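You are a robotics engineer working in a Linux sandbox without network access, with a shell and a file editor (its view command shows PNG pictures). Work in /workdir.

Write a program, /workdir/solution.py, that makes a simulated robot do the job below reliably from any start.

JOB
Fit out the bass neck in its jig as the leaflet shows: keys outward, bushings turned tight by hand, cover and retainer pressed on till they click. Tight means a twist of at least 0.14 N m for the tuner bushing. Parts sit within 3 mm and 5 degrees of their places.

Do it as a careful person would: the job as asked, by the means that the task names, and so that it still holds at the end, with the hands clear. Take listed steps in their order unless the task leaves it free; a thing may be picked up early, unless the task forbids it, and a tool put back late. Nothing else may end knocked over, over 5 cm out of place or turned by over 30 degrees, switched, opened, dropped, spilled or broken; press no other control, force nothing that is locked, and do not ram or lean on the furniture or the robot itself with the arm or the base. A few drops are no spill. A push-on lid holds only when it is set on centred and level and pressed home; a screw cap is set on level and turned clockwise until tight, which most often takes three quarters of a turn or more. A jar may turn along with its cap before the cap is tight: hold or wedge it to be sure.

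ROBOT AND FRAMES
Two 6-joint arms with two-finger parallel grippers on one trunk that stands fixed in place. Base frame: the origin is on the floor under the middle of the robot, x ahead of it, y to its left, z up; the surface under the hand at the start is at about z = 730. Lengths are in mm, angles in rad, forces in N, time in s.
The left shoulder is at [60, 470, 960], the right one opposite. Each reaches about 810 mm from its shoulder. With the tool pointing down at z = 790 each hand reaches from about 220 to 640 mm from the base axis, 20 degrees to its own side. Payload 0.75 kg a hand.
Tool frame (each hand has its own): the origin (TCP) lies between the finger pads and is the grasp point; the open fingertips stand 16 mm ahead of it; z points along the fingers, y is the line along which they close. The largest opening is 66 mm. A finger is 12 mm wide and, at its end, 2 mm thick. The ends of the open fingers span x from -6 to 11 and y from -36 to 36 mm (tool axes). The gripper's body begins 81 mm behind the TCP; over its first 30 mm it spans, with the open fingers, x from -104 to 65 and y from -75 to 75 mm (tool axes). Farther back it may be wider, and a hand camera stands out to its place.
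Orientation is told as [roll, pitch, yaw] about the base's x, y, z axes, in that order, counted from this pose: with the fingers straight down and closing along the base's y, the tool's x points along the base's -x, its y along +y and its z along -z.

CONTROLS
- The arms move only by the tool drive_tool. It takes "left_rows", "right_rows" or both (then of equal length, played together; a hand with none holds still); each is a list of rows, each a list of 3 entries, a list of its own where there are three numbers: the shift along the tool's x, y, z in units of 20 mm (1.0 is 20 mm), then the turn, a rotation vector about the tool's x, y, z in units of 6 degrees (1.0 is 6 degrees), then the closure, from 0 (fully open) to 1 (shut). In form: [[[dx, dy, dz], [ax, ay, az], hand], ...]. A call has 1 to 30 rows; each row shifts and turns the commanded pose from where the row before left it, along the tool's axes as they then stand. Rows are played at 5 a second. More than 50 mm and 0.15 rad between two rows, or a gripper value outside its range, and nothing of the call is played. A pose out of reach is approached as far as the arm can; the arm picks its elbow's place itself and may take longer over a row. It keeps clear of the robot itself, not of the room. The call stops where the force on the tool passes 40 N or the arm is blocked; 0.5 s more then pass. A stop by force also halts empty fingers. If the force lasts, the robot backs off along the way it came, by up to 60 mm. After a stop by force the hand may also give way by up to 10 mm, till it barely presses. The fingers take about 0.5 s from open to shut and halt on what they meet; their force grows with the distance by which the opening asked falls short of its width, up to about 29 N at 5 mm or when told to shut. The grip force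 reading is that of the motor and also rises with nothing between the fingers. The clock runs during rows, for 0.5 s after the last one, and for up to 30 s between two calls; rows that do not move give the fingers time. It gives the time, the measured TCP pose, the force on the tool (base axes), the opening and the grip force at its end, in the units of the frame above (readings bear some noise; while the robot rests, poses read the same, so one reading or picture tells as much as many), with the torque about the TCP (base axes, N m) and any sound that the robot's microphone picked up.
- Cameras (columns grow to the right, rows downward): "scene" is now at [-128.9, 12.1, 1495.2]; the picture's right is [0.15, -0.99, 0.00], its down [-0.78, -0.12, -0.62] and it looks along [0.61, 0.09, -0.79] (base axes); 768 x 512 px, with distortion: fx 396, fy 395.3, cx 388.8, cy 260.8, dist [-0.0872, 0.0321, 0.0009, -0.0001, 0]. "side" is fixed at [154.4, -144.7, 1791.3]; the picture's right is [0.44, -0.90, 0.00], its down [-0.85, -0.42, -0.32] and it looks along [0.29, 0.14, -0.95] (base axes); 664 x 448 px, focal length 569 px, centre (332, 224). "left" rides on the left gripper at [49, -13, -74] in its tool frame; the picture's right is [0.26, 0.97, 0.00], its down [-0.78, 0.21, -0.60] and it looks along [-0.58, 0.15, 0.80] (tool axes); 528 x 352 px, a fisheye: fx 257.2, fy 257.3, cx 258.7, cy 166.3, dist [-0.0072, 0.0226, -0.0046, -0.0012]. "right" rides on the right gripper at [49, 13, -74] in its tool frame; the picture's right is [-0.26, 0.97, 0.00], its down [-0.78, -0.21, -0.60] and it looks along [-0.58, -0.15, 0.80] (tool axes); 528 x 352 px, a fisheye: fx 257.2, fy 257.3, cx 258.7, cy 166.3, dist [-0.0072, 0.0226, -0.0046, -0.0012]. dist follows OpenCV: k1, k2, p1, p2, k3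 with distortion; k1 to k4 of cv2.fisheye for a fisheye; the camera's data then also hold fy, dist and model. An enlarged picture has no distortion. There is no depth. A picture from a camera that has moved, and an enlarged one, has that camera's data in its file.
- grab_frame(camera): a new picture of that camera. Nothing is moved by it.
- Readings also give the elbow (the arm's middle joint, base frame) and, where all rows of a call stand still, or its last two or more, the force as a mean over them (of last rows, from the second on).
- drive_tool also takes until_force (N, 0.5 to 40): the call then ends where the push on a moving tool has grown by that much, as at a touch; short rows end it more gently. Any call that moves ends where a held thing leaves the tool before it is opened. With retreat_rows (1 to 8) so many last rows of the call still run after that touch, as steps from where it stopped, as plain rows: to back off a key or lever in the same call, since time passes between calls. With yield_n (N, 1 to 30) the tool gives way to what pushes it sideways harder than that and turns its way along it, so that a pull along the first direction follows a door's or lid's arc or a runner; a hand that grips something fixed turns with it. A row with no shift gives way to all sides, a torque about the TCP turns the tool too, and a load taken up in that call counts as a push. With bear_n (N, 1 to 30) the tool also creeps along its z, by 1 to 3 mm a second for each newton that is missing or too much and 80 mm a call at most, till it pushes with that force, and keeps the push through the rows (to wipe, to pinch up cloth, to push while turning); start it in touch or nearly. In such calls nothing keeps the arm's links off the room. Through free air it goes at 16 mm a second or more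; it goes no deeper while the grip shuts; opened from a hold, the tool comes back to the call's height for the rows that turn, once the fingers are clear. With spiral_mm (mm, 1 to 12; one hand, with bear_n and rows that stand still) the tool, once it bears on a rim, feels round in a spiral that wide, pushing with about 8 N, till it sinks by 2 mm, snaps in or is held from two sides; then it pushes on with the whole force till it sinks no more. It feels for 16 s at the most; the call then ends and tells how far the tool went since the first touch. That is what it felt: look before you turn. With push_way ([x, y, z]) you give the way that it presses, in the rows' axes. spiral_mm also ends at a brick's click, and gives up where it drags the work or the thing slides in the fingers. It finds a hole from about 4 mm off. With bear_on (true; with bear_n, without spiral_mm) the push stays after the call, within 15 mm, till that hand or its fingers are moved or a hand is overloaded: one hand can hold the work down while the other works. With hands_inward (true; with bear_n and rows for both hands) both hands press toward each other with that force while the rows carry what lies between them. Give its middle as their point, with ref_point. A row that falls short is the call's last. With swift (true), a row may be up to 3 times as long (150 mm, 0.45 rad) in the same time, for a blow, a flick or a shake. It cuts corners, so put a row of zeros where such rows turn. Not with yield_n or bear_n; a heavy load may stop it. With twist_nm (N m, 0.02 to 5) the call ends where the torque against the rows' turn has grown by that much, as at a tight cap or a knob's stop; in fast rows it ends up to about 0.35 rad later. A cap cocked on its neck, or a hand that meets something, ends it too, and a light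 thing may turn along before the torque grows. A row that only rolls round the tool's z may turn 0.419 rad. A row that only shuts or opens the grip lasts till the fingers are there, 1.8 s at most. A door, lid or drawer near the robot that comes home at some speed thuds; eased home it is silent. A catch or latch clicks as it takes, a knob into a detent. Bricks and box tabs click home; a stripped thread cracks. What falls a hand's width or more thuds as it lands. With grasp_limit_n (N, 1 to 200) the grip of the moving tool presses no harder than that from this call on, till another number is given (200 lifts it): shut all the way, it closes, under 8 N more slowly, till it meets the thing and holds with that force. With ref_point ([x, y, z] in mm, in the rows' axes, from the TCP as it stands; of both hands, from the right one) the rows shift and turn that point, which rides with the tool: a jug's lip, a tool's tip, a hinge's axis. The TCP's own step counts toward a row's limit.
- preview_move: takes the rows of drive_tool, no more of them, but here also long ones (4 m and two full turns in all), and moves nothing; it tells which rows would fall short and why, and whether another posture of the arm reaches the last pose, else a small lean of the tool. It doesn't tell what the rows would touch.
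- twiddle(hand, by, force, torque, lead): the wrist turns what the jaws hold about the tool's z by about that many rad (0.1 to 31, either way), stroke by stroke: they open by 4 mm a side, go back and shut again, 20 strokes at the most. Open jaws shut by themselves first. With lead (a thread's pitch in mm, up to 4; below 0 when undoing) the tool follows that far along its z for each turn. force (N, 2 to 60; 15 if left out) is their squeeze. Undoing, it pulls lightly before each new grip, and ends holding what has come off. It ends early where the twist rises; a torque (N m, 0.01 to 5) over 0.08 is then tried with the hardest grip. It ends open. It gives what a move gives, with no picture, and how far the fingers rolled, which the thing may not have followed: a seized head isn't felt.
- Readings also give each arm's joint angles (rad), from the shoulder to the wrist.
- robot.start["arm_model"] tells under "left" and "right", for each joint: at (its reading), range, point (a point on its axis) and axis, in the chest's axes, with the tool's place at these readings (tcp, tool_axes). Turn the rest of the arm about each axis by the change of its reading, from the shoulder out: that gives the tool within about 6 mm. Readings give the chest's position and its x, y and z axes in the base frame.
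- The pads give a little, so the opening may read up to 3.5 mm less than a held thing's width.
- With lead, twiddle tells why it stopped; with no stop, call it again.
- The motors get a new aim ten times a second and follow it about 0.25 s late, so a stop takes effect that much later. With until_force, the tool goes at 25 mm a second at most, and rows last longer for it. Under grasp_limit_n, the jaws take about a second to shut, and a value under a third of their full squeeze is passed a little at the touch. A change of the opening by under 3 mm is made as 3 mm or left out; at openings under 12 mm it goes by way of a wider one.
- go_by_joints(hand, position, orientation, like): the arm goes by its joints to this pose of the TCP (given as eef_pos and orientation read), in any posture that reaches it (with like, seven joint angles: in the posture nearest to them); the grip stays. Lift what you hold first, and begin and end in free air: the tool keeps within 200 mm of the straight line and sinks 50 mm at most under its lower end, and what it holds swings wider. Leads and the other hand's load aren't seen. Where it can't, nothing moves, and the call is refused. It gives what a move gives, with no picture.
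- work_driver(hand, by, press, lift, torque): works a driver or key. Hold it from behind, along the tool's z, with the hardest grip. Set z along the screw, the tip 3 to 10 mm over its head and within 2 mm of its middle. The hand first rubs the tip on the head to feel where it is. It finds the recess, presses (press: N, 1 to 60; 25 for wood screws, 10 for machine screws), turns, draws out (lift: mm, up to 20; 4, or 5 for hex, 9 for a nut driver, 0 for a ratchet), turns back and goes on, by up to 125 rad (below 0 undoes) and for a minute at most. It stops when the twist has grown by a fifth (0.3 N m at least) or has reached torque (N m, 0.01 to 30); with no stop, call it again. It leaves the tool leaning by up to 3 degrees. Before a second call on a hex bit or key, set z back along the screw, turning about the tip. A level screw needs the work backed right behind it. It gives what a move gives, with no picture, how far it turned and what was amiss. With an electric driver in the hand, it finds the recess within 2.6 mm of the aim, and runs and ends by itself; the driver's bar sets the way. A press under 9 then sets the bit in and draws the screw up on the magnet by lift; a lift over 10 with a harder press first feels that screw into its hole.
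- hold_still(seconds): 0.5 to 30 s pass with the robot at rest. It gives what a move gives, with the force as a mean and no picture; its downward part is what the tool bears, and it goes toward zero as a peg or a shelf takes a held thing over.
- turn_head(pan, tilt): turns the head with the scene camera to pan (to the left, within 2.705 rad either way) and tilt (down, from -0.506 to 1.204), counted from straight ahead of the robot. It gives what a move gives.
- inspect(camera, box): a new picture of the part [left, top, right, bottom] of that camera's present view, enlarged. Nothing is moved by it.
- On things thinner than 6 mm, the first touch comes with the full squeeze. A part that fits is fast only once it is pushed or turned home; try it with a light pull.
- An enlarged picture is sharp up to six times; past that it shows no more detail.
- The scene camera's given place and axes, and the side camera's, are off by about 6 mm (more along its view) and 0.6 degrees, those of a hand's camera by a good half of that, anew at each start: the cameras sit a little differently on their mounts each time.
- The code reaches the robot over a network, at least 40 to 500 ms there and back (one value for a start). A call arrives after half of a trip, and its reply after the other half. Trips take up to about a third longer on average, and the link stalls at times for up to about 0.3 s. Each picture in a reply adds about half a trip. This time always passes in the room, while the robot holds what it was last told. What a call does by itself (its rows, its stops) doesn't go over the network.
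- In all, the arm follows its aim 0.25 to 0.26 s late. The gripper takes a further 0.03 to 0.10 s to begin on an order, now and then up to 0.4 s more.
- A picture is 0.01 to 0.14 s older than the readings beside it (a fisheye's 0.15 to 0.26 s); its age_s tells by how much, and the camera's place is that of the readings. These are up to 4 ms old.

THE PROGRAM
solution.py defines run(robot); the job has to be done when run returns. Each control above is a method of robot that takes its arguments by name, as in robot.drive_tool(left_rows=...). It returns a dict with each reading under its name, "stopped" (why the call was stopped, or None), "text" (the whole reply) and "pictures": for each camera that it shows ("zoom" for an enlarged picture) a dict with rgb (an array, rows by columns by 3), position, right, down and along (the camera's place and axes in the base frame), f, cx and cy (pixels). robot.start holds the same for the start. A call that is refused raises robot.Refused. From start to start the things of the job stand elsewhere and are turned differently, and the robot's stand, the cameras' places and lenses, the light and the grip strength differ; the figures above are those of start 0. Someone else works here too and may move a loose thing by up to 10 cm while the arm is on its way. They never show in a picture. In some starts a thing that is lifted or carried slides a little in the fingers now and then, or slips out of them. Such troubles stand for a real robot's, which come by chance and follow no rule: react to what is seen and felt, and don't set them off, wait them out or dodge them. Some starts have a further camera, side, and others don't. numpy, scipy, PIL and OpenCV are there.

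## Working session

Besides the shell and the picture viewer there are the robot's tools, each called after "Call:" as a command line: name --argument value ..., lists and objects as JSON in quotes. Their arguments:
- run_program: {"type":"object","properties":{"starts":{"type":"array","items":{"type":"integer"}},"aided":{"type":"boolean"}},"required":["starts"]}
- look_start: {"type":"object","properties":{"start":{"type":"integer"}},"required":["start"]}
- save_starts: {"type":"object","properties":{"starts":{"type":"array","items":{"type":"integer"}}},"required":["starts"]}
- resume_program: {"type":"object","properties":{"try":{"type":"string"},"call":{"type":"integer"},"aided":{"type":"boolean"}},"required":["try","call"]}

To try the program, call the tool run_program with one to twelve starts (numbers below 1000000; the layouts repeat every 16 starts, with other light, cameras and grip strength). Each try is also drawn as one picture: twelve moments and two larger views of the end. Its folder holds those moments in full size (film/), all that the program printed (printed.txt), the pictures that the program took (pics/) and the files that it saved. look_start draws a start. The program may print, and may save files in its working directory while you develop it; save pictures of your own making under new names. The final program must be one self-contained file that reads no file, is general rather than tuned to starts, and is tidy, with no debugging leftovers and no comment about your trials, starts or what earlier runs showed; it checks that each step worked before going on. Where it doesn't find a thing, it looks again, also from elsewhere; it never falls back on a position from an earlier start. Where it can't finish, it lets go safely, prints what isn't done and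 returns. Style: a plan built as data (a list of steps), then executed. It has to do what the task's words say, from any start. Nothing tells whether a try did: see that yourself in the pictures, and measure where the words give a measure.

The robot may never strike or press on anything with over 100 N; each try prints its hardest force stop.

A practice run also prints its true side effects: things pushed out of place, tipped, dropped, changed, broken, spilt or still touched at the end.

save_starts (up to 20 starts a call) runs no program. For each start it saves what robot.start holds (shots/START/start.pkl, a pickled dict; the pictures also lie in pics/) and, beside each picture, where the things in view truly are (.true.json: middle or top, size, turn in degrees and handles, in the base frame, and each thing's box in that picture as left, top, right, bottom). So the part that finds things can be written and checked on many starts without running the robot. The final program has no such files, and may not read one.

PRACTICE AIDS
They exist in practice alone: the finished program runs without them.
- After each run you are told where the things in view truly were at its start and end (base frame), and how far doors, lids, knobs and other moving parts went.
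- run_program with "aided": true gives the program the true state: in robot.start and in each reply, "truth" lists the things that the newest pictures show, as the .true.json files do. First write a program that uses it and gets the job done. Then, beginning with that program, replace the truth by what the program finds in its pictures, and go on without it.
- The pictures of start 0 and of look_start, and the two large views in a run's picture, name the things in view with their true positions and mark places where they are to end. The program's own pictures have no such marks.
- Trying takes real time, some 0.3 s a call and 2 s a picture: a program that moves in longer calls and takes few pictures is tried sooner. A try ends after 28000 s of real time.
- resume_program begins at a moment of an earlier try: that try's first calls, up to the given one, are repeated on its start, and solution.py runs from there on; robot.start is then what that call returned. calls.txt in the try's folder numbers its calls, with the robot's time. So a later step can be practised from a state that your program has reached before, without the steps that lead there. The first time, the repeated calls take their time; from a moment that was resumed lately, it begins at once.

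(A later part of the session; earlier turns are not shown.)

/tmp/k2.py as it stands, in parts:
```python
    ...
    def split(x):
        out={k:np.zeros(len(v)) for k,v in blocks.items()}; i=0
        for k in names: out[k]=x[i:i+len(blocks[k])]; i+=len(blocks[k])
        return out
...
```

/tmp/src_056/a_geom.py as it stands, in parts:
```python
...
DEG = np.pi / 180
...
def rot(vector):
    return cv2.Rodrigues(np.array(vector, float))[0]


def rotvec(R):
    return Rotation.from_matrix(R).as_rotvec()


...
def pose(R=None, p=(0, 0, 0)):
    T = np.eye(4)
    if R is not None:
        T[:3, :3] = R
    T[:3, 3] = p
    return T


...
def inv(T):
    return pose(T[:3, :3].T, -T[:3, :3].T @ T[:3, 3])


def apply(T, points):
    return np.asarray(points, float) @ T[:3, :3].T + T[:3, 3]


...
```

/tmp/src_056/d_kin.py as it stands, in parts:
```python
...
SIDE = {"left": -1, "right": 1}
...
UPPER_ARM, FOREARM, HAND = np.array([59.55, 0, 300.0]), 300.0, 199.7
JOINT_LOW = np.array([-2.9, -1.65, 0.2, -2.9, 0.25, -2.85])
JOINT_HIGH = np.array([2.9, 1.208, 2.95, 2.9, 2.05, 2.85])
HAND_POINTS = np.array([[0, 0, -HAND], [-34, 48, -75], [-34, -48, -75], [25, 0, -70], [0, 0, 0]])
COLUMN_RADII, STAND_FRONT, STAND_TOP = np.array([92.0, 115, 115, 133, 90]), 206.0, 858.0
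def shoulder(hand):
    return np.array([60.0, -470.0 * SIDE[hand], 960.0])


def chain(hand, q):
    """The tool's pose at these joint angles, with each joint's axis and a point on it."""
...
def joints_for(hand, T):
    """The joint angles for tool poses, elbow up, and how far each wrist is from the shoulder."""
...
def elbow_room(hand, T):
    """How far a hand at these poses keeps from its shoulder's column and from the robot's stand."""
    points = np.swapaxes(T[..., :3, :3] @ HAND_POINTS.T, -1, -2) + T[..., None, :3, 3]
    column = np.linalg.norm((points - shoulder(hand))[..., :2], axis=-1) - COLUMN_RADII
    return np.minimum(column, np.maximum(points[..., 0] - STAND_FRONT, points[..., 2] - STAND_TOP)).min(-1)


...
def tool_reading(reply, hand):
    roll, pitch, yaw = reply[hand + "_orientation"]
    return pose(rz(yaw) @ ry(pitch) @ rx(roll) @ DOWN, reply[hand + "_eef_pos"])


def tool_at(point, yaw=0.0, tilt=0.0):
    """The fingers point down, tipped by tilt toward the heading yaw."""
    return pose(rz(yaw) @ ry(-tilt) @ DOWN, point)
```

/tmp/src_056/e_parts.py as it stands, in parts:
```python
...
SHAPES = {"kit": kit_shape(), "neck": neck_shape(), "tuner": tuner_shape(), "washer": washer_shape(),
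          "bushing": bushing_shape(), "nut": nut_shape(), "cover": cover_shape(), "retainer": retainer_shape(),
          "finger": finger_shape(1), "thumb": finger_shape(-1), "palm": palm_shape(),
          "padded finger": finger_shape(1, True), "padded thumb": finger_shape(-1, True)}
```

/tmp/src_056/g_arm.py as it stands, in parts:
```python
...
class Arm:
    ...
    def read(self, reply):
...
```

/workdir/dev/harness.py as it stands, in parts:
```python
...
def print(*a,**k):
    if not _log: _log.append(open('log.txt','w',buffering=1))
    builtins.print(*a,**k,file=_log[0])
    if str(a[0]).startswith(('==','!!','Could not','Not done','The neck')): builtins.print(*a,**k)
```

```bash
cd /workdir; dev/lg 056_start413 318 438 | cut -c1-150 | grep -vE "look [lr]( kit:[^ ]*)?( neck:[^ ]*)? *$" | head -90
```

```text
[318] grip 0 -> 20.9 26.5
[320] look l neck:0.91/1135 tuner:0.72/386 washer:0.75/437
[321] settle 1x [0.45 -0.07 -0.05]
[322] look l neck:0.92/1136 tuner:0.74/285 washer:0.69/436
[323] move [-0.2 1.1 -2.72] F [-4.3 6.1 -0.6]
[324] move [0.31 -1.19 2.29] F [-1.5 2. 0.4]
[325] grip 30 -> 29.9 0.1
[326] move [1.22 -1.45 -2.07] F [0.5 -2.3 -1.4]
[327] look l neck:0.91/736 tuner:0.72/360 washer:0.73/512
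#### step 9 put washer 2 on its post call 327 t 742.0
[329] examine washer [72. 62. 8.] -> [('washer', ([72.1, 62.2, 8.4]), 'up', ([0.01, -0.01, 1.]), 2)] ['washer:0.82/422'] calls 2 cpu 1.3
[329] t=747.4 plan washer left final=True from [72. 62. 8.] to [123. -238. 42.] tilt 40 40 st [448, 564] w=21.5 d=3.5 poor=False cpu 0.1
[331] look l kit:0.87/316 neck:0.45/1170! washer:0.68/592
[333] settle 2x [-0.44 -0.05 -0.81]
[334] look l kit:0.74/432 neck:0.41/548! washer:0.70/540
[335] push [-0.38 -0.1 -0.51] F [-2.2 2.9 0.7] w 41.9 Mz 0.02
[336] grip 0 -> 21.4 7.7
[337] move [1.1 -1.63 0.5] F [0.9 -2.3 -1.7]
[338] look l kit:0.76/248 neck:0.44/690! washer:0.74/465
[339] grip 0 -> 20.9 26.4
[341] look l kit:0.86/447 neck:0.87/1197 tuner:0.62/270 d[-0.15 -0.32 0.71 | -0.1 -0.1 -0.1] washer:0.68/434
[344] settle 3x [-0.69 0.85 -0.63]
[345] look l kit:0.87/557 neck:0.87/1146 tuner:0.62/196 washer:0.75/443
[346] move [0.55 -0.69 -0.81] F [-3.4 5.6 -0.6]
[347] push [-0.96 0.93 -6.7] F [1.3 -2.2 -0.3] w 20.9 Mz 0.03
[348] move [1.15 -2.15 3.31] F [1.5 -0.5 1.]
[349] move [1.55 -2.14 3.51] F [-0.7 1.8 -0.8]
[350] move [1.45 -2.04 3.41] F [-0.4 1.4 -0.2]
[351] grip 30 -> 29.9 0.0
[352] move [0.19 0.17 -1.68] F [-1.3 3. -1.5]
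[353] look l kit:0.84/321 neck:0.90/1215 tuner:0.65/255 washer:0.75/492 d[0.59 -1.45 0.61 | -0.0 -0.0 0.1]
#### step 10 put washer 3 on its post call 353 t 796.8
[355] examine washer [72. 118. 8.] -> [('washer', ([72.1, 118.2, 8.4]), 'up', ([0.01, -0.01, 1.]), 2)] ['washer:0.82/419 d[-0.01 0.00 0.01 | -0.0 -0.0
[355] t=802.6 plan washer left final=False from [72. 118. 8.] to [0. -140. 0.] tilt 10 10 st [393, 515] w=21.5 d=3.5 poor=False cpu 0.9
[357] look l kit:0.80/453 washer:0.80/623
[360] settle 3x [-0.51 -1.07 0.67]
[361] look l kit:0.74/352 washer:0.82/670
[362] push [-0.01 -0.8 -0.06] F [-0.1 -0.2 -0.5] w 41.9 Mz 0.00
[363] grip 0 -> 20.9 8.0
[364] move [1.42 -1.13 1.35] F [2.4 -0.7 -0.2]
[365] look l kit:0.74/408 washer:0.86/614 d[0.02 0.89 -0.13 | -0.2 0.5 1.5]
[366] grip 0 -> 20.5 26.8
[368] look l washer:0.87/589
[369] move [0.11 1.09 1.53] F [-3.6 6.3 0.3]
[370] grip 30 -> 29.2 0.1
[371] move [-0.4 -0.05 0.01] F [1.7 -2.4 -1.4]
[372] look l washer:0.79/613 d[0.72 -0.85 0.01 | -0.0 -0.0 0.4]
[372] t=838.1 plan washer right final=True from [1. -140. 0.] to [123. -291. 42.] tilt 15 15 st [504, 482] w=21.5 d=0.8 poor=False cpu 0.2
[376] look r washer:0.71/611
[377] settle 1x [-0.17 0.59 -0.97]
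[378] look r washer:0.73/649
[379] push [-1.94 -1.64 1.21] F [-3.3 -3.7 6.8] w 41.9 Mz -0.09
[380] move [-1.23 -0.68 -0.41] F [0.1 -0.6 -1.5]
[381] look r washer:0.75/613
[384] settle 3x [-0.48 -1.01 -1.08]
[385] push [-3.03 -3.34 1.4] F [-5.7 -8.4 12.3] w 41.9 Mz -0.18
[386] move [-0.46 -0.36 -0.31] F [2.2 2.6 -1.]
[387] look r washer:0.75/616
[390] settle 3x [0.83 0.78 1.03]
[391] push [-3.41 -3.68 1.59] F [-4.8 -5.2 13.2] w 41.6 Mz -0.23
[392] grip 0 -> 20.9 7.8
Could not put washer 3 on its post: stopped in row 4 (right hand): the held thing left the tool; the commanded pose is now the measured one.
!! at call 393
[394] grip 13 -> 12.7 0.0
[398] examine washer [2. -141. -0.] -> [('washer', ([3.2, -141.2, 0.5]), 'up', ([0.01, 0.02, 1.]), 1)] ['washer:0.68/213'] calls 3 cpu 0.5
#### step 10 put washer 3 on its post call 398 t 890.3
[398] t=890.3 plan washer right final=True from [3. -141. 0.] to [123. -291. 42.] tilt 11 10 st [525, 490] w=21.5 d=0.8 poor=False cpu 0.2
[400] look r washer:0.76/618
[402] settle 2x [0.37 -0.45 0.56]
[403] look r washer:0.75/656
[404] push [0.23 -1.54 1.72] F [-2.1 -4.4 5.8] w 42.3 Mz -0.01
[405] grip 0 -> 29.2 2.3
[406] grip 0 -> 9.9 0.6
Could not put washer 3 on its post: the fingers did not close on the washer.
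!! at call 406
[407] grip 22 -> 22.1 0.1
[410] examine washer [3. -141. 0.] -> [('washer', ([4.1, -143.6, 0.4]), 'up', ([0.01, 0.02, 1.]), 1)] ['washer:0.77/412'] calls 2 cpu 0.5
#### step 10 put washer 3 on its post call 410 t 917.5
[410] t=917.5 plan washer right final=True from [4. -144. 0.] to [123. -291. 42.] tilt 11 10 st [526, 490] w=21.5 d=0.8 poor=False cpu 0.2
[412] look r washer:0.78/610
[415] settle 3x [1.26 -0.64 -1.38]
[416] look r washer:0.79/651
[417] push [1.04 -1.45 1.22] F [-1.7 -4.8 10.1] w 42.3 Mz 0.05
[418] grip 0 -> 20.9 6.3
Could not put washer 3 on its post: stopped in row 4 (right hand): the held thing left the tool; the commanded pose is now the measured one.
!! at call 419
[420] grip 12 -> 12.0 0.1
[424] examine washer [3. -144. 0.] -> [('washer', ([1.2, -141.8, 0.4]), 'up', ([0.01, 0.02, 1.]), 0)] ['washer:0.70/238'] calls 3 cpu 0.5
#### step 10 put washer 3 on its post call 424 t 944.7
[424] t=944.7 plan washer right final=True from [1. -142. 0.] to [123. -291. 42.] tilt -16 -15 st [498, 476] w=21.5 d=0.8 poor=False cpu 0.1
```

```bash
cd /workdir; grep -A4 "^probe" runs/057_start401/log.txt | cut -c1-700; cat dev/lib.py | head -40; cat dev/off.py; cat dev/p16.py
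```

```text
probe 408a room [139, 169, 218, 244, 248, 234, 202, 153, 134, 124, 114, 104, 93, 83, 78, 78, 78, 72, 61, 49, 38, 26, 14, 2, -10, -22, -34] 
    left hand would fall short: row 21, 22, 23, 24, 25, 26, 27 (row 21: the arm would meet the robot's body; short by 8.0 mm and 0.017 rad; no clear posture reaches the last pose from here; it does with the tool turned by [0.105, 0.244, -0.035] rad about the base axes)
probe 408b room [128, 155, 195, 208, 205, 193, 171, 138, 123, 115, 106, 98, 89, 81, 72, 63, 54, 44, 35, 26, 16, 6, -3, -13, -14, -14, -20] 
    left hand would fall short: row 19, 20, 21, 22, 23, 24, 25, 26, 27 (row 19: the arm would meet the robot's body; short by 7.0 mm and 0.017 rad; no clear posture reaches the last pose from here; it does with the tool turned by [-0.209, 0.157, -0.052] rad about the base axes)
probe 406 room [150, 176, 224, 234, 235, 228, 202, 149, 130, 120, 110, 107, 107, 106, 94, 82, 70, 58, 45, 33, 20, 7, -6, -17, -17, -17, -17] 
    right hand would fall short: row 19, 20, 21, 22, 23, 24, 25, 26, 27 (row 19: the arm would meet the robot's body; short by 4.0 mm and 0.0 rad; no clear posture reaches the last pose from here; it does with the tool turned by [-0.227, 0.471, 0.017] rad about the base axes)
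probe 415 room [131, 129, 143, 146, 139, 121, 92, 54, 37, 35, 33, 31, 28, 26, 24, 22, 19, 17, 15, 13, 10, 8, 6, 3, 1] 
    right hand would fall short: row 19, 20, 21, 22, 23, 24, 25 (row 19: the arm would meet the robot's body; short by 6.0 mm and 0.0 rad; no clear posture reaches the last pose from here; it does with the tool turned by [-0.07, 0.524, -0.017] rad about the base axes)
  [66] look r kit:0.92/544 neck:0.94/319
[66] examine washer [72.  6.  8.] -> [('washer', array([72.4,  6.7,  8. ]), 'up', array([-0.02, -0.01,  1.  ]), 1)] ['washer:0.74/418 d[-0.06 0.06 0.00 | -0.0 0.0 1.5]'] calls 2 cpu 0.5
[66] t=145.8 plan washer right final=True from [72.  7.  8.] to [ 70. -40.   0.] tilt 14 15 st [513, 470] w=21.5 d=3.5 poor=False cpu 0.1
import glob, pickle, json, time, os, sys
for _f in sorted(glob.glob('/workdir/src/[a-z]_*.py')): exec(compile(open(_f).read(),_f,'exec'))
exec(open('/workdir/dev/plot.py').read())
np.set_printoptions(precision=2,suppress=True,linewidth=200)
def loadpic(f):
    p=json.load(open(f[:-4]+'.json')); p['rgb']=cv2.imread(f)[...,::-1].copy(); return p
def overlay(view,items,others=(),k=1,box=None,txt=None,gamma=1,col=None):
    im=view.rgb[...,::-1].copy()
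    if gamma!=1: im=(255*(im/255)**gamma).astype(np.uint8)
    x0=y0=0
    if box is not None:
        x0,y0,x1,y1=[int(b) for b in box]; x0=max(x0,0);y0=max(y0,0); im=im[y0:y1,x0:x1]
    if k!=1: im=cv2.resize(im,None,fx=k,fy=k,interpolation=cv2.INTER_CUBIC)
    for shape,T in items:
        t=Trace(view,shape,T,others,most=3000)
        if not len(t.uv): continue
        s=t.support()
        for u,q in zip(t.uv,s):
            p=((u-(x0,y0)+.5)*k-.5)*16
            cv2.circle(im,(int(p[0]),int(p[1])),10,col or ((255,255,0) if q>.4 else (0,0,255)),-1,cv2.LINE_AA,4)
    if txt: cv2.putText(im,txt,(5,15),0,.5,(0,255,255))
    return im
def bundle(build,par,free,shots,blurs=(4,3,2,1.5,1,1),sig=3.0,verbose=True,shared=None):
    """build(par)->Shape with a fixed row topology (use RAW rows). shots: list of dict(view,T,cov,others)."""
    par=dict(par); par0=dict(par)
    for s in shots: s.setdefault('prior',s['T'].copy())
    class Fixed:
        counts=None
    orig=Shape.line
    def make(p,record):
        if record: Fixed.counts=[]
        it=iter(Fixed.counts)
        def line(self,a,b,face,other,smooth=False,weight=1.0,bright=0):
            a,b=np.asarray(a,float),np.asarray(b,float); size=length(b-a)
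            if record: n=max(1,int(round(size/self.step))); Fixed.counts.append(n)
            else: n=next(it)
            for k in range(n): self.rows.append(np.r_[a+(b-a)*(k+.5)/n,(b-a)/size,face,other,smooth,weight*size/n,bright])
            return self
        Shape.line=line; done=Shape.done
        raw=[]
exec(open('/workdir/dev/lib.py').read()); exec(open('/workdir/dev/harness.py').read())
print=builtins.print
class R: start=dict(t=0); Refused=None
def state(p): return restore(Proxy(R()),glob.glob('/workdir/runs/'+p)[0])
# offline planning of all parts from the surveyed layouts
exec(open('/workdir/dev/off.py').read())
print_=print; print=lambda *a,**k: None if str(a[0]).startswith(('[',' ')) else print_(*a,**k)
for L in map(int,sys.argv[1:]):
    f,_=restore(Proxy(R()),f'/workdir/dev/state_L{L}.pkl'); out=[]; t0=time.time()
    def go(kind,goals,part=None):
        parts=f.parts(kind)
        if not parts: out.append('MISSING'+kind); return
        part=part or parts[0]; s=kind[0]
        for _ in range(6):
            j=Planner(f,part).plan(goals)
            if j is None: s+=f'!FAIL{part.T[:3,3].round()}{part.T[2,2]:.1f}'; break
            s+=j.arm.hand[0].upper()+str(round(max(angle_between((T@j.grip)[:3,2],-Z) for T in (part.T,j.goal))/DEG))+':%d'%(max(joints_for(j.arm.hand,inv(j.arm.base)@T@j.grip)[1] for T in (part.T,j.goal))/10); s+='~'*int(j.poor); part.put(j.goal,np.eye(6)*.01)
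            if j.final: break
        else: s+='!LOOP'
        if '!' in s: part.put(goals[0],np.eye(6)*.01)
        part.fitted=True; out.append(s); return j if '!' not in s else None
    for part in [t for t in f.things if t.kind in list(LOOSE)[1:] and covered(apply(t.T,t.shape.corners))]:
        spots=[T for T in f.roomy(SIDINGS,part) if not covered(ring(circle(30,*T[:2,3]),0))]; out.append(f'CLEAR{part.T[:2,3].round()}{len(spots)}')
        go(part.kind,[T@r for T in spots[:4] for r in KINDS[part.kind].rests([Z])[:12]],part); part.fitted=False; out.append(f'{part.T[:2,3].round()}')
    if os.environ.get('C'): print(L,*out); continue
    for k in range(5): go('tuner',f.vacant('tuner',POCKETS))
    for g in f.vacant('tuner',POCKETS): t=Thing('tuner',f.belief,g,np.eye(6)); t.fitted=True; f.things.append(t)
    go('neck',[NECK_HOME])
    for k in range(5): go('washer',f.posts('washer',FACE_Z,[0]))
    for k in range(5):
        j=go('bushing',f.posts('bushing',FACE_Z+WASHER_Z-TUBE_Z,TURNS[:4]))
        if j:
            try: sp=Spanner(f,j.arm,j.goal); out[-1]+=f'/{sp.tilt/DEG:.0f}x{(sp.start-sp.end)/DEG:.0f}:%d'%(joints_for(j.arm.hand,inv(j.arm.base)@sp.tool(sp.end))[1]/10)
            except Trouble: out[-1]+='/FAIL'
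    go('nut',[f.neck.T@at(0,NUT_Y,SLOT_Z,a) for a in (0,np.pi)]); go('cover',[f.neck.T@at(0,COVER_Y,HEAD_Z-TAB_Z)]); go('retainer',[f.neck.T@at(*RETAINER_XY,HEAD_Z-PIN_Z)])
    print(L,*out,f'{time.time()-t0:.0f}s',flush=True)
```

```bash
cd /workdir; cat > /tmp/t.py <<'E'
exec(open('/workdir/dev/lib.py').read())
for hand,q in (('left',[0.95+.025*11.5,.78,1.5,-1,.61,-.57]),('left',[0.95+.025*9.5,.8,1.4,-.57,1.31,-1.31]),('right',[0.95+.025*9.5,.7,1.54,-.68,.68,-1.69]),('right',np.array([.85,.25,2.4,-.06,.5,-.01])+np.array([0,0,1,0,-1,0])*(-.1+.0125*9.5))):
    T,ax,o=chain(hand,np.array(q)); print(hand,'tcp',T[:3,3].round(),'z',T[:3,2].round(2),'x',T[:3,0].round(2),'elbow',o[2].round(),'wrist',o[3].round()); print(apply(T,HAND_POINTS).round())
E
python3 /tmp/t.py; grep -l "preview" dev/*.py
```

```text
left tcp [336. -32. 783.] z [ 0.59 -0.24 -0.77] x [0.72 0.58 0.38] elbow [ 143.  231. 1131.] wrist [217.  15. 936.]
[[217.  15. 936.]
 [284. -71. 852.]
 [250.   3. 803.]
 [312.  -1. 846.]
 [336. -32. 783.]]
left tcp [323.  96. 788.] z [ 0.38  0.45 -0.81] x [0.81 0.25 0.52] elbow [ 156.  232. 1126.] wrist [247.   7. 950.]
[[247.   7. 950.]
 [288.  13. 818.]
 [246.  95. 844.]
 [317.  71. 858.]
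 [323.  96. 788.]]
right tcp [333.  -3. 792.] z [ 0.48  0.14 -0.87] x [0.85 0.19 0.5 ] elbow [ 149. -249. 1151.] wrist [237. -30. 965.]
[[237. -30. 965.]
 [280. -66. 839.]
 [257.  27. 841.]
 [321.  -8. 865.]
 [333.  -3. 792.]]
right tcp [ 240. -273.  769.] z [ 0.02 -0.02 -1.  ] x [-0.61 -0.79  0.01] elbow [ 147. -371. 1236.] wrist [ 237. -268.  969.]
[[ 237. -268.  969.]
 [ 222. -215.  843.]
 [ 298. -274.  845.]
 [ 224. -291.  839.]
 [ 240. -273.  769.]]
dev/e18.py
dev/e28.py
```

View /workdir/start0/pics/000_side.png

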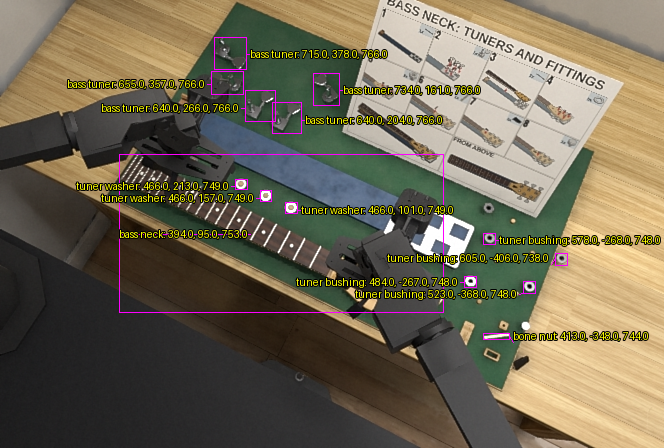

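```bash
cd /workdir; cat dev/e18.py; ls runs | tail -30 | head -5; ls runs/*/body*.pkl runs/*/prev* 2>/dev/null | head; grep -l "COLUMN\|elbow_room" dev/*.py
```

```text
def run(robot):
    cell,_=restore(Proxy(robot),'/workdir/runs/040_start5/state_surveyed.pkl')
    a=cell.arms['right']; rb=cell.robot; rng=np.random.default_rng(0); data=[]
    while len(data)<700:
        h=rng.uniform(-.6,1.3); r=rng.uniform(100,330); z=rng.uniform(745,900)
        T=tool_at((60+r*np.cos(h),-470+r*np.sin(h),z),h+rng.uniform(-2.6,2.6),0)
        d=rng.uniform(0,2*np.pi); T=pose(rot(rng.uniform(0,50*DEG)*np.array([np.cos(d),np.sin(d),0]))@T[:3,:3],T[:3,3])
        q=joints_for('right',T)[0]
        if abs(q[3])>1.9 or q[4]<.2 or (q<JOINT_LOW+.1).any() or (q>JOINT_HIGH-.1).any(): continue
        P=apply(T,SHAPES['palm'].corners); m=np.hypot(P[:,0]-60,P[:,1]+470).min()
        if m>150 and rng.random()>.1: continue
        step=inv(a.aim)@T
        t=rb.preview_move(right_rows=[[(step[:3,3]/20).tolist(),(rotvec(step[:3,:3])/6/DEG).tolist(),0]])['text']; data.append((T,t))
    pickle.dump(data,open('data.pkl','wb'))
    for p in ((-31,-489,5),(14,-360,5),(75,-441,8)):
        p=np.array(p,float)
        for st in ((60,0,-20),(60,-90,40),(60,-120,45),(60,90,40),(60,130,45)):
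            T=tool_at(p,a.heading(p)+st[1]*DEG,st[2]*DEG)@at(35,0,-st[0]-15)
            if not np.isfinite(a.strain(T)) or cell.room(T,66)<6: print('skip',p,st); continue
            try: cell.travel(a,T)
            except Trouble as e: print('!!',e); continue
            cell.bearings(a,p,300); v=cell.hand_view(a,p,100)
            pickle.dump(dict(T=v.T,blind=np.packbits(v.blind),pic=cell.robot.picture,things=[]),open(f'view_{cell.robot.calls:04d}.pkl','wb'))
            for t in rb.truth or []:
                if t['name'].split()[-1] in('cover','retainer','nut'): print(t)
054_start6
055_start320
055_start321
055_start323
055_start324
dev/e28.py
```

```bash
cd /workdir; cat > dev/e29.py <<'E'
def run(robot):
    s=int(re.findall(r'start(\d+)',os.getcwd())[0]); rng=np.random.default_rng(s); hand=('left','right')[s%2]; data=[]; aim=tool_reading(robot.start,hand)
    while len(data)<450:
        p=np.array([rng.uniform(190,420),rng.uniform(-620,200)*SIDE[hand],rng.choice([rng.uniform(738,800),rng.uniform(780,920)])])
        d=rng.uniform(0,2*np.pi); T=tool_at(p,rng.uniform(-np.pi,np.pi),0); T=pose(rot(rng.uniform(0,55*DEG)*np.array([np.cos(d),np.sin(d),0]))@T[:3,:3],p)
        q,st=joints_for(hand,T)
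        if st>595 or abs(q[3])>1.7 or (q<JOINT_LOW+.02).any() or (q>JOINT_HIGH-.02).any(): continue
        m=elbow_room(hand,T)
        if not 0<m<75: continue
        if apply(T,SHAPES['palm'].corners)[:,2].min()<725: continue
        step=inv(aim)@T
        t=robot.preview_move(**{hand+'_rows':[[(step[:3,3]/20).tolist(),(rotvec(step[:3,:3])/6/DEG).tolist(),0]]})['text']; data.append((hand,T,t))
    pickle.dump(data,open('data.pkl','wb'))
E
dev/mk dev/e29.py
```

```text
(no output)
```

Call:
run_program --starts '[0,1,2,3]'

```text
start 0: the program ran to its end; ended at 182 s after 450 calls; force stops 0; side effects: none; picture: runs/058_start0/film.png
truly, at the start (base frame, mm): bass neck middle [394.0, 95.0, 753.0], turned -90.0 degrees; bass tuner middle [655.0, 357.0, 766.0], turned 12.0 degrees; tuner washer middle [466.0, 325.0, 749.0], turned -90.0 degrees; bass tuner middle [715.0, 378.0, 766.0], turned 179.0 degrees; tuner washer middle [466.0, 269.0, 749.0], turned -90.0 degrees; bass tuner middle [640.0, 266.0, 766.0], turned -90.0 degrees; tuner washer middle [466.0, 213.0, 749.0], turned -90.0 degrees; bass tuner middle [640.0, 204.0, 766.0], turned -90.0 degrees; tuner washer middle [466.0, 157.0, 749.0], turned -90.0 degrees; bass tuner middle [734.0, 161.0, 766.0], turned -28.0 degrees; tuner washer middle [466.0, 101.0, 749.0], turned -90.0 degrees; bone nut middle [413.0, -348.0, 744.0], turned -146.0 degrees; tuner bushing middle [484.0, -267.0, 748.0], turned 60.0 degrees; tuner bushing middle [523.0, -368.0, 748.0], turned -17.0 degrees; tuner bushing middle [578.0, -268.0, 748.0], turned 41.0 degrees; tuner bushing middle [605.0, -406.0, 738.0], turned -160.0 degrees
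truly, at the end (base frame, mm): bass neck middle [394.0, 95.0, 753.0], turned -90.0 degrees; bass tuner middle [655.0, 357.0, 766.0], turned 12.0 degrees; tuner washer middle [466.0, 325.0, 749.0], turned -90.0 degrees; bass tuner middle [715.0, 378.0, 766.0], turned 179.0 degrees; tuner washer middle [466.0, 269.0, 749.0], turned -90.0 degrees; bass tuner middle [640.0, 266.0, 766.0], turned -90.0 degrees; tuner washer middle [466.0, 213.0, 749.0], turned -90.0 degrees; bass tuner middle [640.0, 204.0, 766.0], turned -90.0 degrees; tuner washer middle [466.0, 157.0, 749.0], turned -90.0 degrees; bass tuner middle [734.0, 161.0, 766.0], turned -28.0 degrees; tuner washer middle [466.0, 101.0, 749.0], turned -90.0 degrees; bone nut middle [413.0, -348.0, 744.0], turned -146.0 degrees; tuner bushing middle [484.0, -267.0, 748.0], turned 60.0 degrees; tuner bushing middle [523.0, -368.0, 748.0], turned -17.0 degrees; tuner bushing middle [578.0, -268.0, 748.0], turned 41.0 degrees; tuner bushing middle [605.0, -406.0, 738.0], turned -160.0 degrees

start 1: the program ran to its end; ended at 67 s after 450 calls; force stops 0; side effects: none; picture: runs/058_start1/film.png
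truly, at the start (base frame, mm): bass neck middle [294.0, -5.0, 753.0], turned -90.0 degrees; bass tuner middle [574.0, 339.0, 766.0], turned -36.0 degrees; tuner washer middle [366.0, 225.0, 749.0], turned -90.0 degrees; bass tuner middle [596.0, 223.0, 766.0], turned -116.0 degrees; tuner washer middle [366.0, 169.0, 749.0], turned -90.0 degrees; bass tuner middle [621.0, 137.0, 766.0], turned -9.0 degrees; tuner washer middle [366.0, 113.0, 749.0], turned -90.0 degrees; bass tuner middle [540.0, 104.0, 766.0], turned -90.0 degrees; tuner washer middle [366.0, 57.0, 749.0], turned -90.0 degrees; bass tuner middle [634.0, 60.0, 766.0], turned -80.0 degrees; tuner washer middle [366.0, 1.0, 749.0], turned -90.0 degrees; bone nut middle [302.0, -416.0, 744.0], turned 88.0 degrees; tuner bushing middle [370.0, -412.0, 748.0], turned 178.0 degrees; tuner bushing middle [390.0, -492.0, 748.0], turned -4.0 degrees; tuner bushing middle [445.0, -384.0, 748.0], turned 170.0 degrees; tuner bushing middle [465.0, -479.0, 748.0], turned -123.0 degrees
truly, at the end (base frame, mm): bass neck middle [294.0, -5.0, 753.0], turned -90.0 degrees; bass tuner middle [574.0, 339.0, 766.0], turned -36.0 degrees; tuner washer middle [366.0, 225.0, 749.0], turned -90.0 degrees; bass tuner middle [596.0, 223.0, 766.0], turned -116.0 degrees; tuner washer middle [366.0, 169.0, 749.0], turned -90.0 degrees; bass tuner middle [621.0, 137.0, 766.0], turned -9.0 degrees; tuner washer middle [366.0, 113.0, 749.0], turned -90.0 degrees; bass tuner middle [540.0, 104.0, 766.0], turned -90.0 degrees; tuner washer middle [366.0, 57.0, 749.0], turned -90.0 degrees; bass tuner middle [634.0, 60.0, 766.0], turned -80.0 degrees; tuner washer middle [366.0, 1.0, 749.0], turned -90.0 degrees; bone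 nut middle [302.0, -416.0, 744.0], turned 88.0 degrees; tuner bushing middle [370.0, -412.0, 748.0], turned 178.0 degrees; tuner bushing middle [390.0, -492.0, 748.0], turned -4.0 degrees; tuner bushing middle [445.0, -384.0, 748.0], turned 170.0 degrees; tuner bushing middle [465.0, -479.0, 748.0], turned -123.0 degrees

start 2: the program ran to its end; ended at 25 s after 450 calls; force stops 0; side effects: none; picture: runs/058_start2/film.png
truly, at the start (base frame, mm): bass neck middle [294.0, -5.0, 753.0], turned -90.0 degrees; bass tuner middle [555.0, 316.0, 766.0], turned 117.0 degrees; tuner washer middle [366.0, 225.0, 749.0], turned -90.0 degrees; bass tuner middle [540.0, 228.0, 766.0], turned -90.0 degrees; tuner washer middle [366.0, 169.0, 749.0], turned -90.0 degrees; bass tuner middle [540.0, 166.0, 766.0], turned -90.0 degrees; tuner washer middle [366.0, 113.0, 749.0], turned -90.0 degrees; bass tuner middle [612.0, 147.0, 766.0], turned 3.0 degrees; tuner washer middle [366.0, 57.0, 749.0], turned -90.0 degrees; bass tuner middle [550.0, 71.0, 766.0], turned -91.0 degrees; tuner washer middle [366.0, 1.0, 749.0], turned -90.0 degrees; bone nut middle [386.0, -421.0, 744.0], turned -161.0 degrees; tuner bushing middle [349.0, -410.0, 748.0], turned 87.0 degrees; tuner bushing middle [379.0, -485.0, 748.0], turned 176.0 degrees; tuner bushing middle [423.0, -400.0, 748.0], turned 93.0 degrees; tuner bushing middle [479.0, -460.0, 748.0], turned 45.0 degrees
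truly, at the end (base frame, mm): bass neck middle [294.0, -5.0, 753.0], turned -90.0 degrees; bass tuner middle [555.0, 316.0, 766.0], turned 117.0 degrees; tuner washer middle [366.0, 225.0, 749.0], turned -90.0 degrees; bass tuner middle [540.0, 228.0, 766.0], turned -90.0 degrees; tuner washer middle [366.0, 169.0, 749.0], turned -90.0 degrees; bass tuner middle [540.0, 166.0, 766.0], turned -90.0 degrees; tuner washer middle [366.0, 113.0, 749.0], turned -90.0 degrees; bass tuner middle [612.0, 147.0, 766.0], turned 3.0 degrees; tuner washer middle [366.0, 57.0, 749.0], turned -90.0 degrees; bass tuner middle [550.0, 71.0, 766.0], turned -91.0 degrees; tuner washer middle [366.0, 1.0, 749.0], turned -90.0 degrees; bone nut middle [386.0, -421.0, 744.0], turned -161.0 degrees; tuner bushing middle [349.0, -410.0, 748.0], turned 87.0 degrees; tuner bushing middle [379.0, -485.0, 748.0], turned 176.0 degrees; tuner bushing middle [423.0, -400.0, 748.0], turned 93.0 degrees; tuner bushing middle [479.0, -460.0, 748.0], turned 45.0 degrees

start 3: the program ran to its end; ended at 56 s after 450 calls; force stops 0; side effects: none; picture: runs/058_start3/film.png
truly, at the start (base frame, mm): bass neck middle [294.0, 145.0, 753.0], turned -90.0 degrees; bass tuner middle [530.0, 496.0, 768.0], turned 172.0 degrees; tuner washer middle [366.0, 375.0, 749.0], turned -90.0 degrees; bass tuner middle [540.0, 378.0, 766.0], turned -90.0 degrees; tuner washer middle [366.0, 319.0, 749.0], turned -90.0 degrees; bass tuner middle [615.0, 473.0, 766.0], turned 24.0 degrees; tuner washer middle [366.0, 263.0, 749.0], turned -90.0 degrees; bass tuner middle [540.0, 254.0, 766.0], turned -90.0 degrees; tuner washer middle [366.0, 207.0, 749.0], turned -90.0 degrees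; bass tuner middle [620.0, 291.0, 766.0], turned 9.0 degrees; tuner washer middle [366.0, 151.0, 749.0], turned -90.0 degrees; bone nut middle [376.0, -229.0, 744.0], turned -114.0 degrees; tuner bushing middle [364.0, -181.0, 748.0], turned -142.0 degrees; tuner bushing middle [434.0, -342.0, 748.0], turned -132.0 degrees; tuner bushing middle [453.0, -273.0, 748.0], turned -109.0 degrees; tuner bushing middle [481.0, -330.0, 748.0], turned 78.0 degrees
truly, at the end (base frame, mm): bass neck middle [294.0, 145.0, 753.0], turned -90.0 degrees; bass tuner middle [530.0, 496.0, 768.0], turned 172.0 degrees; tuner washer middle [366.0, 375.0, 749.0], turned -90.0 degrees; bass tuner middle [540.0, 378.0, 766.0], turned -90.0 degrees; tuner washer middle [366.0, 319.0, 749.0], turned -90.0 degrees; bass tuner middle [615.0, 473.0, 766.0], turned 24.0 degrees; tuner washer middle [366.0, 263.0, 749.0], turned -90.0 degrees; bass tuner middle [540.0, 254.0, 766.0], turned -90.0 degrees; tuner washer middle [366.0, 207.0, 749.0], turned -90.0 degrees; bass tuner middle [620.0, 291.0, 766.0], turned 9.0 degrees; tuner washer middle [366.0, 151.0, 749.0], turned -90.0 degrees; bone nut middle [376.0, -229.0, 744.0], turned -114.0 degrees; tuner bushing middle [364.0, -181.0, 748.0], turned -142.0 degrees; tuner bushing middle [434.0, -342.0, 748.0], turned -132.0 degrees; tuner bushing middle [453.0, -273.0, 748.0], turned -109.0 degrees; tuner bushing middle [481.0, -330.0, 748.0], turned 78.0 degrees
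```

```bash
cd /workdir; cat > /tmp/t.py <<'E'
exec(open('/workdir/dev/lib.py').read())
D=[d for f in sorted(glob.glob('runs/058*/data.pkl')) for d in pickle.load(open(f,'rb'))]
print(collections.Counter(re.sub(r'[-\d.]+','#',t)[:110] for _,_,t in D).most_common(8))
bad=np.array(['fall short' in t for _,_,t in D]); body=np.array(['body' in t for _,_,t in D]); m=np.array([elbow_room(h,T) for h,T,_ in D])
for lo in range(0,75,5): k=(m>=lo)&(m<lo+5); print(lo,k.sum(),bad[k].sum(),body[k].sum())
for (h,T,t),mm in zip(D,m):
    if 'body' in t and mm>30: print(h,round(mm),T[:3,3].round(),T[:3,2].round(2),T[:3,0].round(1),joints_for(h,T)[0],re.findall(r'short by (\S+)',t))
E
python3 /tmp/t.py | head -90
```

```text
[('every row is in reach', 1476), ('left hand would fall short: row # (row #: joint # at its end (# is at the shoulder); short by # mm and # rad; ', 118), ('right hand would fall short: row # (row #: joint # at its end (# is at the shoulder); short by # mm and # rad;', 90), ("right hand would fall short: row # (row #: the arm would meet the robot's body; short by # mm and # rad; no cl", 59), ("left hand would fall short: row # (row #: the arm would meet the robot's body; short by # mm and # rad; no cle", 44), ('right hand would fall short: row # (row #: the arm would meet the other arm; short by # mm and # rad; no clear', 7), ("right hand would fall short: row # (row #: the arm would meet the robot's body; short by # mm and # rad; anoth", 2), ("left hand would fall short: row # (row #: the arm can't take that pose from this posture; short by # mm and # ", 1)]
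0 99 52 37
5 131 49 32
10 102 31 15
15 110 20 10
20 128 26 6
25 123 17 2
30 116 14 2
35 118 13 1
40 122 16 0
45 130 21 0
50 122 12 0
55 141 16 0
60 123 15 0
65 123 10 0
70 112 12 0
left 33 [317. 163. 781.] [ 0.4   0.52 -0.76] [0.8 0.2 0.6] [ 1.16  0.71  1.67 -0.65  1.24 -1.26] ['13.0']
right 32 [ 291. -183.  769.] [ 0.19 -0.72 -0.67] [1.  0.1 0.2] [ 1.15  0.83  1.54 -0.49  1.49 -1.74] ['23.0']
right 39 [313.   7. 768.] [ 0.37 -0.18 -0.91] [ 0.9 -0.1  0.4] [ 1.24  0.94  1.1  -0.46  1.19 -1.54] ['5.0']
```

```bash
cd /workdir; cat > /tmp/t.py <<'E'
exec(open('/workdir/dev/lib.py').read())
from scipy.optimize import minimize
D=[d for f in sorted(glob.glob('runs/058*/data.pkl')) for d in pickle.load(open(f,'rb')) if 'every row' in d[2] or 'body' in d[2]]
old=[('right',T,t) for f in glob.glob('runs/04*/data.pkl') for T,t in pickle.load(open(f,'rb')) if 'every row' in t or 'body' in t]; print(len(D),len(old)); D+=old
for h,q in (('left',[0.95+.025*12,.78,1.5,-1,.61,-.57]),('left',[0.95+.025*10,.8,1.4,-.57,1.31,-1.31]),('right',[0.95+.025*10,.7,1.54,-.68,.68,-1.69]),('right',np.array([.85,.25,2.4,-.06,.5,-.01])+np.array([0,0,1,0,-1,0])*(-.1+.0125*10))): D.append((h,chain(h,np.array(q))[0],'body'))
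body=np.array(['body' in t for _,_,t in D]); Ts=np.array([T for _,T,_ in D]); sh=np.array([shoulder(h) for h,_,_ in D])
def parts(P,R,F,top):
    pts=np.swapaxes(Ts[:,:3,:3]@P.T,-1,-2)+Ts[:,None,:3,3]
    return np.linalg.norm((pts-sh[:,None])[...,:2],axis=-1)-R,np.maximum(pts[...,0]-F,pts[...,2]-top)
c,s=parts(HAND_POINTS,COLUMN_RADII,STAND_FRONT,STAND_TOP)
m=np.minimum(c,s).min(1)
print('now: body max',np.sort(m[body])[-12:].round(),'free<15',(m[~body]<15).sum(),'of',(~body).sum())
for k in np.argsort(-m*body)[:30]: print(D[k][0],m[k].round(),'col',c[k].round(),'stand',s[k].round(),Ts[k,:3,3].round(),Ts[k,:3,0].round(1),re.findall(r'short by (\S+)',D[k][2]))
def unpack(v): return np.array([[0,0,-HAND],[v[0],v[1],v[2]],[v[0],-v[1],v[2]],[v[3],0,v[4]],[0,0,0],[v[5],0,v[6]]]),np.array([v[7],v[8],v[8],v[9],v[10],v[11]]),np.array([v[12],v[13],v[13],v[14],v[15],v[16]]),v[17]
def room(v):
    c,s=parts(*unpack(v)); return np.minimum(c,s).min(1)
def loss(v):
    m=room(v); return (6*np.logaddexp(0,m[body]/2)).sum()+np.logaddexp(0,-m[~body]/2).sum()+1e-3*((v-v0)**2).sum()
v0=np.array([-34,48,-75,25,-70,-104,-90,92,115,133,90,75,206,206,206,206,206,858.])
best=min((minimize(loss,v0+np.random.default_rng(k).normal(0,6*(k>0),len(v0)),method='L-BFGS-B') for k in range(6)),key=lambda r:r.fun); v=best.x; m=room(v)
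print(best.fun,*unpack(v.round()),sep='\n'); print('body max',np.sort(m[body])[-12:].round(),'free<0,5,10',[(m[~body]<x).sum() for x in (0,5,10,15)])
E
python3 /tmp/t.py
```

```text
1581 669
now: body max [24. 24. 26. 26. 26. 32. 33. 35. 37. 38. 39. 45.] free<15 297 of 1795
right 45.0 col [382. 345. 420. 398. 451.] stand [107.  69.  45. 109. 122.] [328.   0. 792.] [0.8 0.2 0.5] []
right 39.0 col [452. 371. 465. 414. 450.] stand [ 91.  39.  58. 104. 107.] [313.   7. 768.] [ 0.9 -0.1  0.4] ['5.0']
left 38.0 col [389. 471. 389. 401. 483.] stand [ 78.  71.  38. 100. 123.] [329. -36. 783.] [0.7 0.6 0.4] []
right 37.0 col [ 84.  84. 158. 126. 201.] stand [188.  59.  90. 104.  37.] [ 141. -191.  895.] [0.8 0.2 0.6] ['131.0']
left 35.0 col [407. 396. 303. 341. 367.] stand [ 92.  76.  35. 106. 112.] [318.  93. 788.] [0.8 0.2 0.5] []
left 33.0 col [356. 335. 245. 288. 311.] stand [ 74.  74.  33. 104. 111.] [317. 163. 781.] [0.8 0.2 0.6] ['13.0']
right 32.0 col [379. 239. 302. 284. 279.] stand [47. 32. 43. 96. 85.] [ 291. -183.  769.] [1.  0.1 0.2] ['23.0']
right 26.0 col [158.  91. 172. 145. 193.] stand [ 66.  26.  60.  91. 109.] [ 315. -348.  774.] [ 0.8 -0.1  0.6] ['48.0']
left 26.0 col [111.  71.  28.  81. 104.] stand [117.  29.  26.  68.  47.] [253. 492. 804.] [0.9 0.3 0.2] ['16.0']
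right 26.0 col [176. 103.  33.  55.  53.] stand [156.  30.  89.  82.  26.] [ 120. -340.  884.] [-0.6  0.7  0.4] ['110.0']
right 24.0 col [306. 351. 268. 266. 337.] stand [24. 63. 59. 28. 99.] [ 305. -120.  763.] [-0.6 -0.2 -0.8] ['15.0']
right 24.0 col [329. 237. 332. 276. 308.] stand [70. 24. 66. 96. 99.] [ 305. -156.  753.] [ 0.8 -0.3  0.4] ['22.0']
right 24.0 col [161. 104.  62. 115. 130.] stand [61. 31. 24. 86. 68.] [ 274. -518.  756.] [1.  0.  0.1] ['45.0']
right 23.0 col [ 48.  31.  52.  72. 121.] stand [158.  51.  23.  58.  58.] [ 264. -523.  846.] [ 0.9 -0.2  0.4] ['21.0']
right 22.0 col [152.  37. 104.  28.  47.] stand [161.  59.  73.  88.  22.] [ 192. -505.  880.] [-0.3 -0.6  0.7] ['28.0']
right 21.0 col [144. 185. 167.  99. 180.] stand [149.  28.  58.  24.  21.] [ 227. -257.  824.] [-0.6 -0.7 -0.2] ['8.0']
left 20.0 col [ 85.  38. 124.  47. 113.] stand [140.  59.  69.  26.  20.] [226. 587. 837.] [ 0.1 -0.8 -0.6] ['6.0']
right 19.0 col [442. 474. 454. 388. 463.] stand [94. 19. 94. 30. 68.] [274.  40. 767.] [-0.5 -0.9 -0.2] ['4.0']
left 19.0 col [361. 272. 211. 245. 230.] stand [70. 19. 19. 77. 42.] [248. 210. 759.] [ 1.   0.1 -0.1] ['13.0']
right 18.0 col [445. 500. 460. 410. 490.] stand [74. 21. 90. 18. 53.] [259.  75. 741.] [-0.7 -0.7 -0.3] ['12.0']
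left 18.0 col [449. 357. 387. 406. 412.] stand [136.  23.  70.  23.  18.] [224.  -4. 798.] [ 0.  -1.  -0.2] ['5.0']
left 16.0 col [122.  50. 141.  67. 107.] stand [79. 16. 95. 23. 25.] [231. 374. 742.] [-0.5 -0.8  0.2] ['14.0']
right 16.0 col [ 70.  61.  50.  89. 134.] stand [112.  16.  19.  67.  57.] [ 263. -565.  798.] [ 1.  -0.1  0.3] ['71.0']
right 16.0 col [296. 229. 317. 280. 324.] stand [82. 16. 21. 71. 88.] [ 294. -128.  774.] [0.8 0.  0.5] ['32.0']
left 15.0 col [208. 272. 227. 183. 270.] stand [101.  81.  22.  26.  15.] [221. 148. 790.] [-0.1  0.9 -0.5] ['15.0']
right 15.0 col [306. 295. 247. 303. 333.] stand [152.  62.  22.  26.  15.] [221. -79. 812.] [-0.1  1.   0.1] ['8.0']
right 15.0 col [175. 185. 192. 108. 175.] stand [110.  15.  91.  17.  33.] [ 239. -274.  768.] [-0.6 -0.8  0. ] []
left 15.0 col [ 87. 122.  46.  35. 114.] stand [52. 81. 15. 15. 58.] [264. 465. 788.] [-0.6  0.3 -0.7] ['7.0']
left 14.0 col [ 73.  71.  53.  94. 138.] stand [112.  36.  14.  81.  80.] [286. 501. 789.] [0.9 0.1 0.4] ['44.0']
right 13.0 col [112. 121.  28.  55.  86.] stand [132.  81.  17.  13.  15.] [ 221. -399.  793.] [-0.4  0.9 -0. ] ['25.0']
744.2209636150424
[[   0.     0.  -199.7]
 [ -11.    12.   -88. ]
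 [ -11.   -12.   -88. ]
 [  -7.     0.   -47. ]
 [   0.     0.     0. ]
 [ -79.     0.  -133. ]]
[ 90. 151. 151. 155.  90.  92.]
[203. 239. 239. 228. 192. 202.]
883.0
body max [ 1.  1.  2.  2.  2.  2.  3.  3.  4.  6.  6. 11.] free<0,5,10 [np.int64(128), np.int64(210), np.int64(305), np.int64(427)]
```

```bash
cd /workdir; cat > /tmp/t2.py <<'E'
exec(open('/workdir/dev/lib.py').read())
D=[d for f in sorted(glob.glob('runs/058*/data.pkl')) for d in pickle.load(open(f,'rb'))]
J=[(h,T,t) for h,T,t in D if 'at its end' in t]
print(collections.Counter(re.findall(r'joint (\d)',t)[0] for _,_,t in J))
Q=np.array([joints_for(h,T)[0] for h,T,_ in J]); G=np.array([joints_for(h,T)[0] for h,T,t in D if 'every' in t])
print(G.min(0),G.max(0))
for q,(h,T,t) in list(zip(Q,J))[:14]: print(h,q,t[40:230])
print(np.histogram(Q[:,5],np.arange(-3,3.1,.5))[0],np.histogram(G[:,5],np.arange(-3,3.1,.5))[0])
print(pickle.load(open('runs/056_start400/state_0.pkl','rb')) if 0 else '')
E
python3 /tmp/t2.py
```

```text
Counter({'6': 206, '5': 2})
[-1.6  -0.72  0.58 -1.67  0.27 -2.82] [1.57 1.18 2.93 1.69 2.03 2.83]
left [ 0.92 -0.36  2.63 -0.1   0.78 -2.51] : joint 6 at its end (1 is at the shoulder); short by 48.0 mm and 0.541 rad; another posture of the arm reaches the last pose)
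left [ 1.27  0.84  0.88 -0.08  1.28 -2.51] : joint 6 at its end (1 is at the shoulder); short by 75.0 mm and 0.576 rad; another posture of the arm reaches the last pose)
left [ 1.21  0.32  1.95 -0.16  0.84 -2.73] : joint 6 at its end (1 is at the shoulder); short by 38.0 mm and 0.367 rad; another posture of the arm reaches the last pose)
left [ 1.25  0.38  2.03 -0.9   1.01 -1.87] : joint 6 at its end (1 is at the shoulder); short by 61.0 mm and 0.995 rad; another posture of the arm reaches the last pose)
left [ 0.94  0.61  1.78 -0.17  1.24 -2.33] : joint 6 at its end (1 is at the shoulder); short by 73.0 mm and 0.925 rad; another posture of the arm reaches the last pose)
left [ 0.04  0.25  2.53 -0.66  0.9  -2.72] : joint 6 at its end (1 is at the shoulder); short by 90.0 mm and 0.628 rad; another posture of the arm reaches the last pose)
left [ 0.6   0.42  2.28 -0.32  0.96 -2.46] : joint 6 at its end (1 is at the shoulder); short by 92.0 mm and 0.873 rad; another posture of the arm reaches the last pose)
left [ 1.2   0.75  1.66 -0.56  0.93 -2.71] : joint 6 at its end (1 is at the shoulder); short by 56.0 mm and 0.419 rad; another posture of the arm reaches the last pose)
left [ 1.34  0.38  1.58 -0.18  0.87 -2.28] : joint 6 at its end (1 is at the shoulder); short by 69.0 mm and 0.628 rad; another posture of the arm reaches the last pose)
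left [ 0.99  0.58  1.36  0.68  1.14 -2.5 ] : joint 6 at its end (1 is at the shoulder); short by 67.0 mm and 0.768 rad; another posture of the arm reaches the last pose)
left [ 1.21  0.61  1.38 -0.    1.17 -2.14] : joint 6 at its end (1 is at the shoulder); short by 86.0 mm and 0.925 rad; another posture of the arm reaches the last pose)
left [ 1.    0.58  1.69  0.17  0.85 -2.38] : joint 6 at its end (1 is at the shoulder); short by 65.0 mm and 0.785 rad; another posture of the arm reaches the last pose)
left [ 0.9   0.73  1.46  0.2   1.25 -2.68] : joint 6 at its end (1 is at the shoulder); short by 49.0 mm and 0.576 rad; another posture of the arm reaches the last pose)
left [ 1.15  1.03  0.89 -0.05  1.17 -2.42] : joint 6 at its end (1 is at the shoulder); short by 88.0 mm and 0.681 rad; another posture of the arm reaches the last pose)
[79 60 28  6  4  0  0  0  1  6  4 20] [ 45  81 129 145 160 116 142 134 144 137 151  92]
```

```bash
cd /workdir; python3 - <<'E'
s=open('/tmp/t.py').read().split("c,s=parts(HAND")[0]
exec(s)
def unpack(v):
    P=np.array([[0,0,-HAND],[v[0],0,v[1]],[v[2],0,v[3]],[0,0,0],[v[4],0,v[5]]]); r=v[6:11]
    return P,r+v[11],r+v[12],v[13]+r*1.0
def room(v):
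    c,s=parts(*unpack(v)); return np.minimum(c,s).min(1)
def loss(v):
    m=room(v); return (6*np.logaddexp(0,m[body]/2)).sum()+np.logaddexp(0,-m[~body]/2).sum()+1e-3*((v-v0)**2).sum()
v0=np.array([-11,-90,20,-60,-79,-133,30,75,50,20,30,75,175,830.])
rs=sorted((minimize(loss,v0+np.random.default_rng(k).normal(0,12*(k>0),len(v0)),method='L-BFGS-B') for k in range(14)),key=lambda r:r.fun)
for best in rs[:3]:
    v=best.x.round(); m=room(v)
    print(best.fun,v); print('body max',np.sort(m[body])[-12:].round(),'free<0,5,10',[int((m[~body]<x).sum()) for x in (0,5,10,15)],m[-4:].round())
E
```

```text
1581 669
920.3164080001968 [ -12.  -96.   -3.  -45.  -85. -108.    3.   73.   55.   43.   35.   91.  172.  819.]
body max [ 2.  2.  2.  2.  3.  3.  3.  4.  5.  8.  9. 33.] free<0,5,10 [152, 239, 348, 463] [-3. -0. -3.  0.]
942.0852791639657 [ -15.  -96.   -1.  -50.  -83. -118.    6.   73.   54.   43.   32.   90.  172.  821.]
body max [ 2.  3.  3.  3.  4.  4.  4.  6.  6. 10. 10. 31.] free<0,5,10 [153, 233, 340, 451] [-5.  1. -0.  2.]
945.1688199593345 [ -17. -104.    1.  -59.  -93. -111.   10.   73.   62.   42.   28.   89.  172.  820.]
body max [ 1.  2.  3.  3.  3.  4.  4.  6.  6.  6. 12. 33.] free<0,5,10 [155, 250, 352, 467] [-4. -1. -4.  3.]
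```

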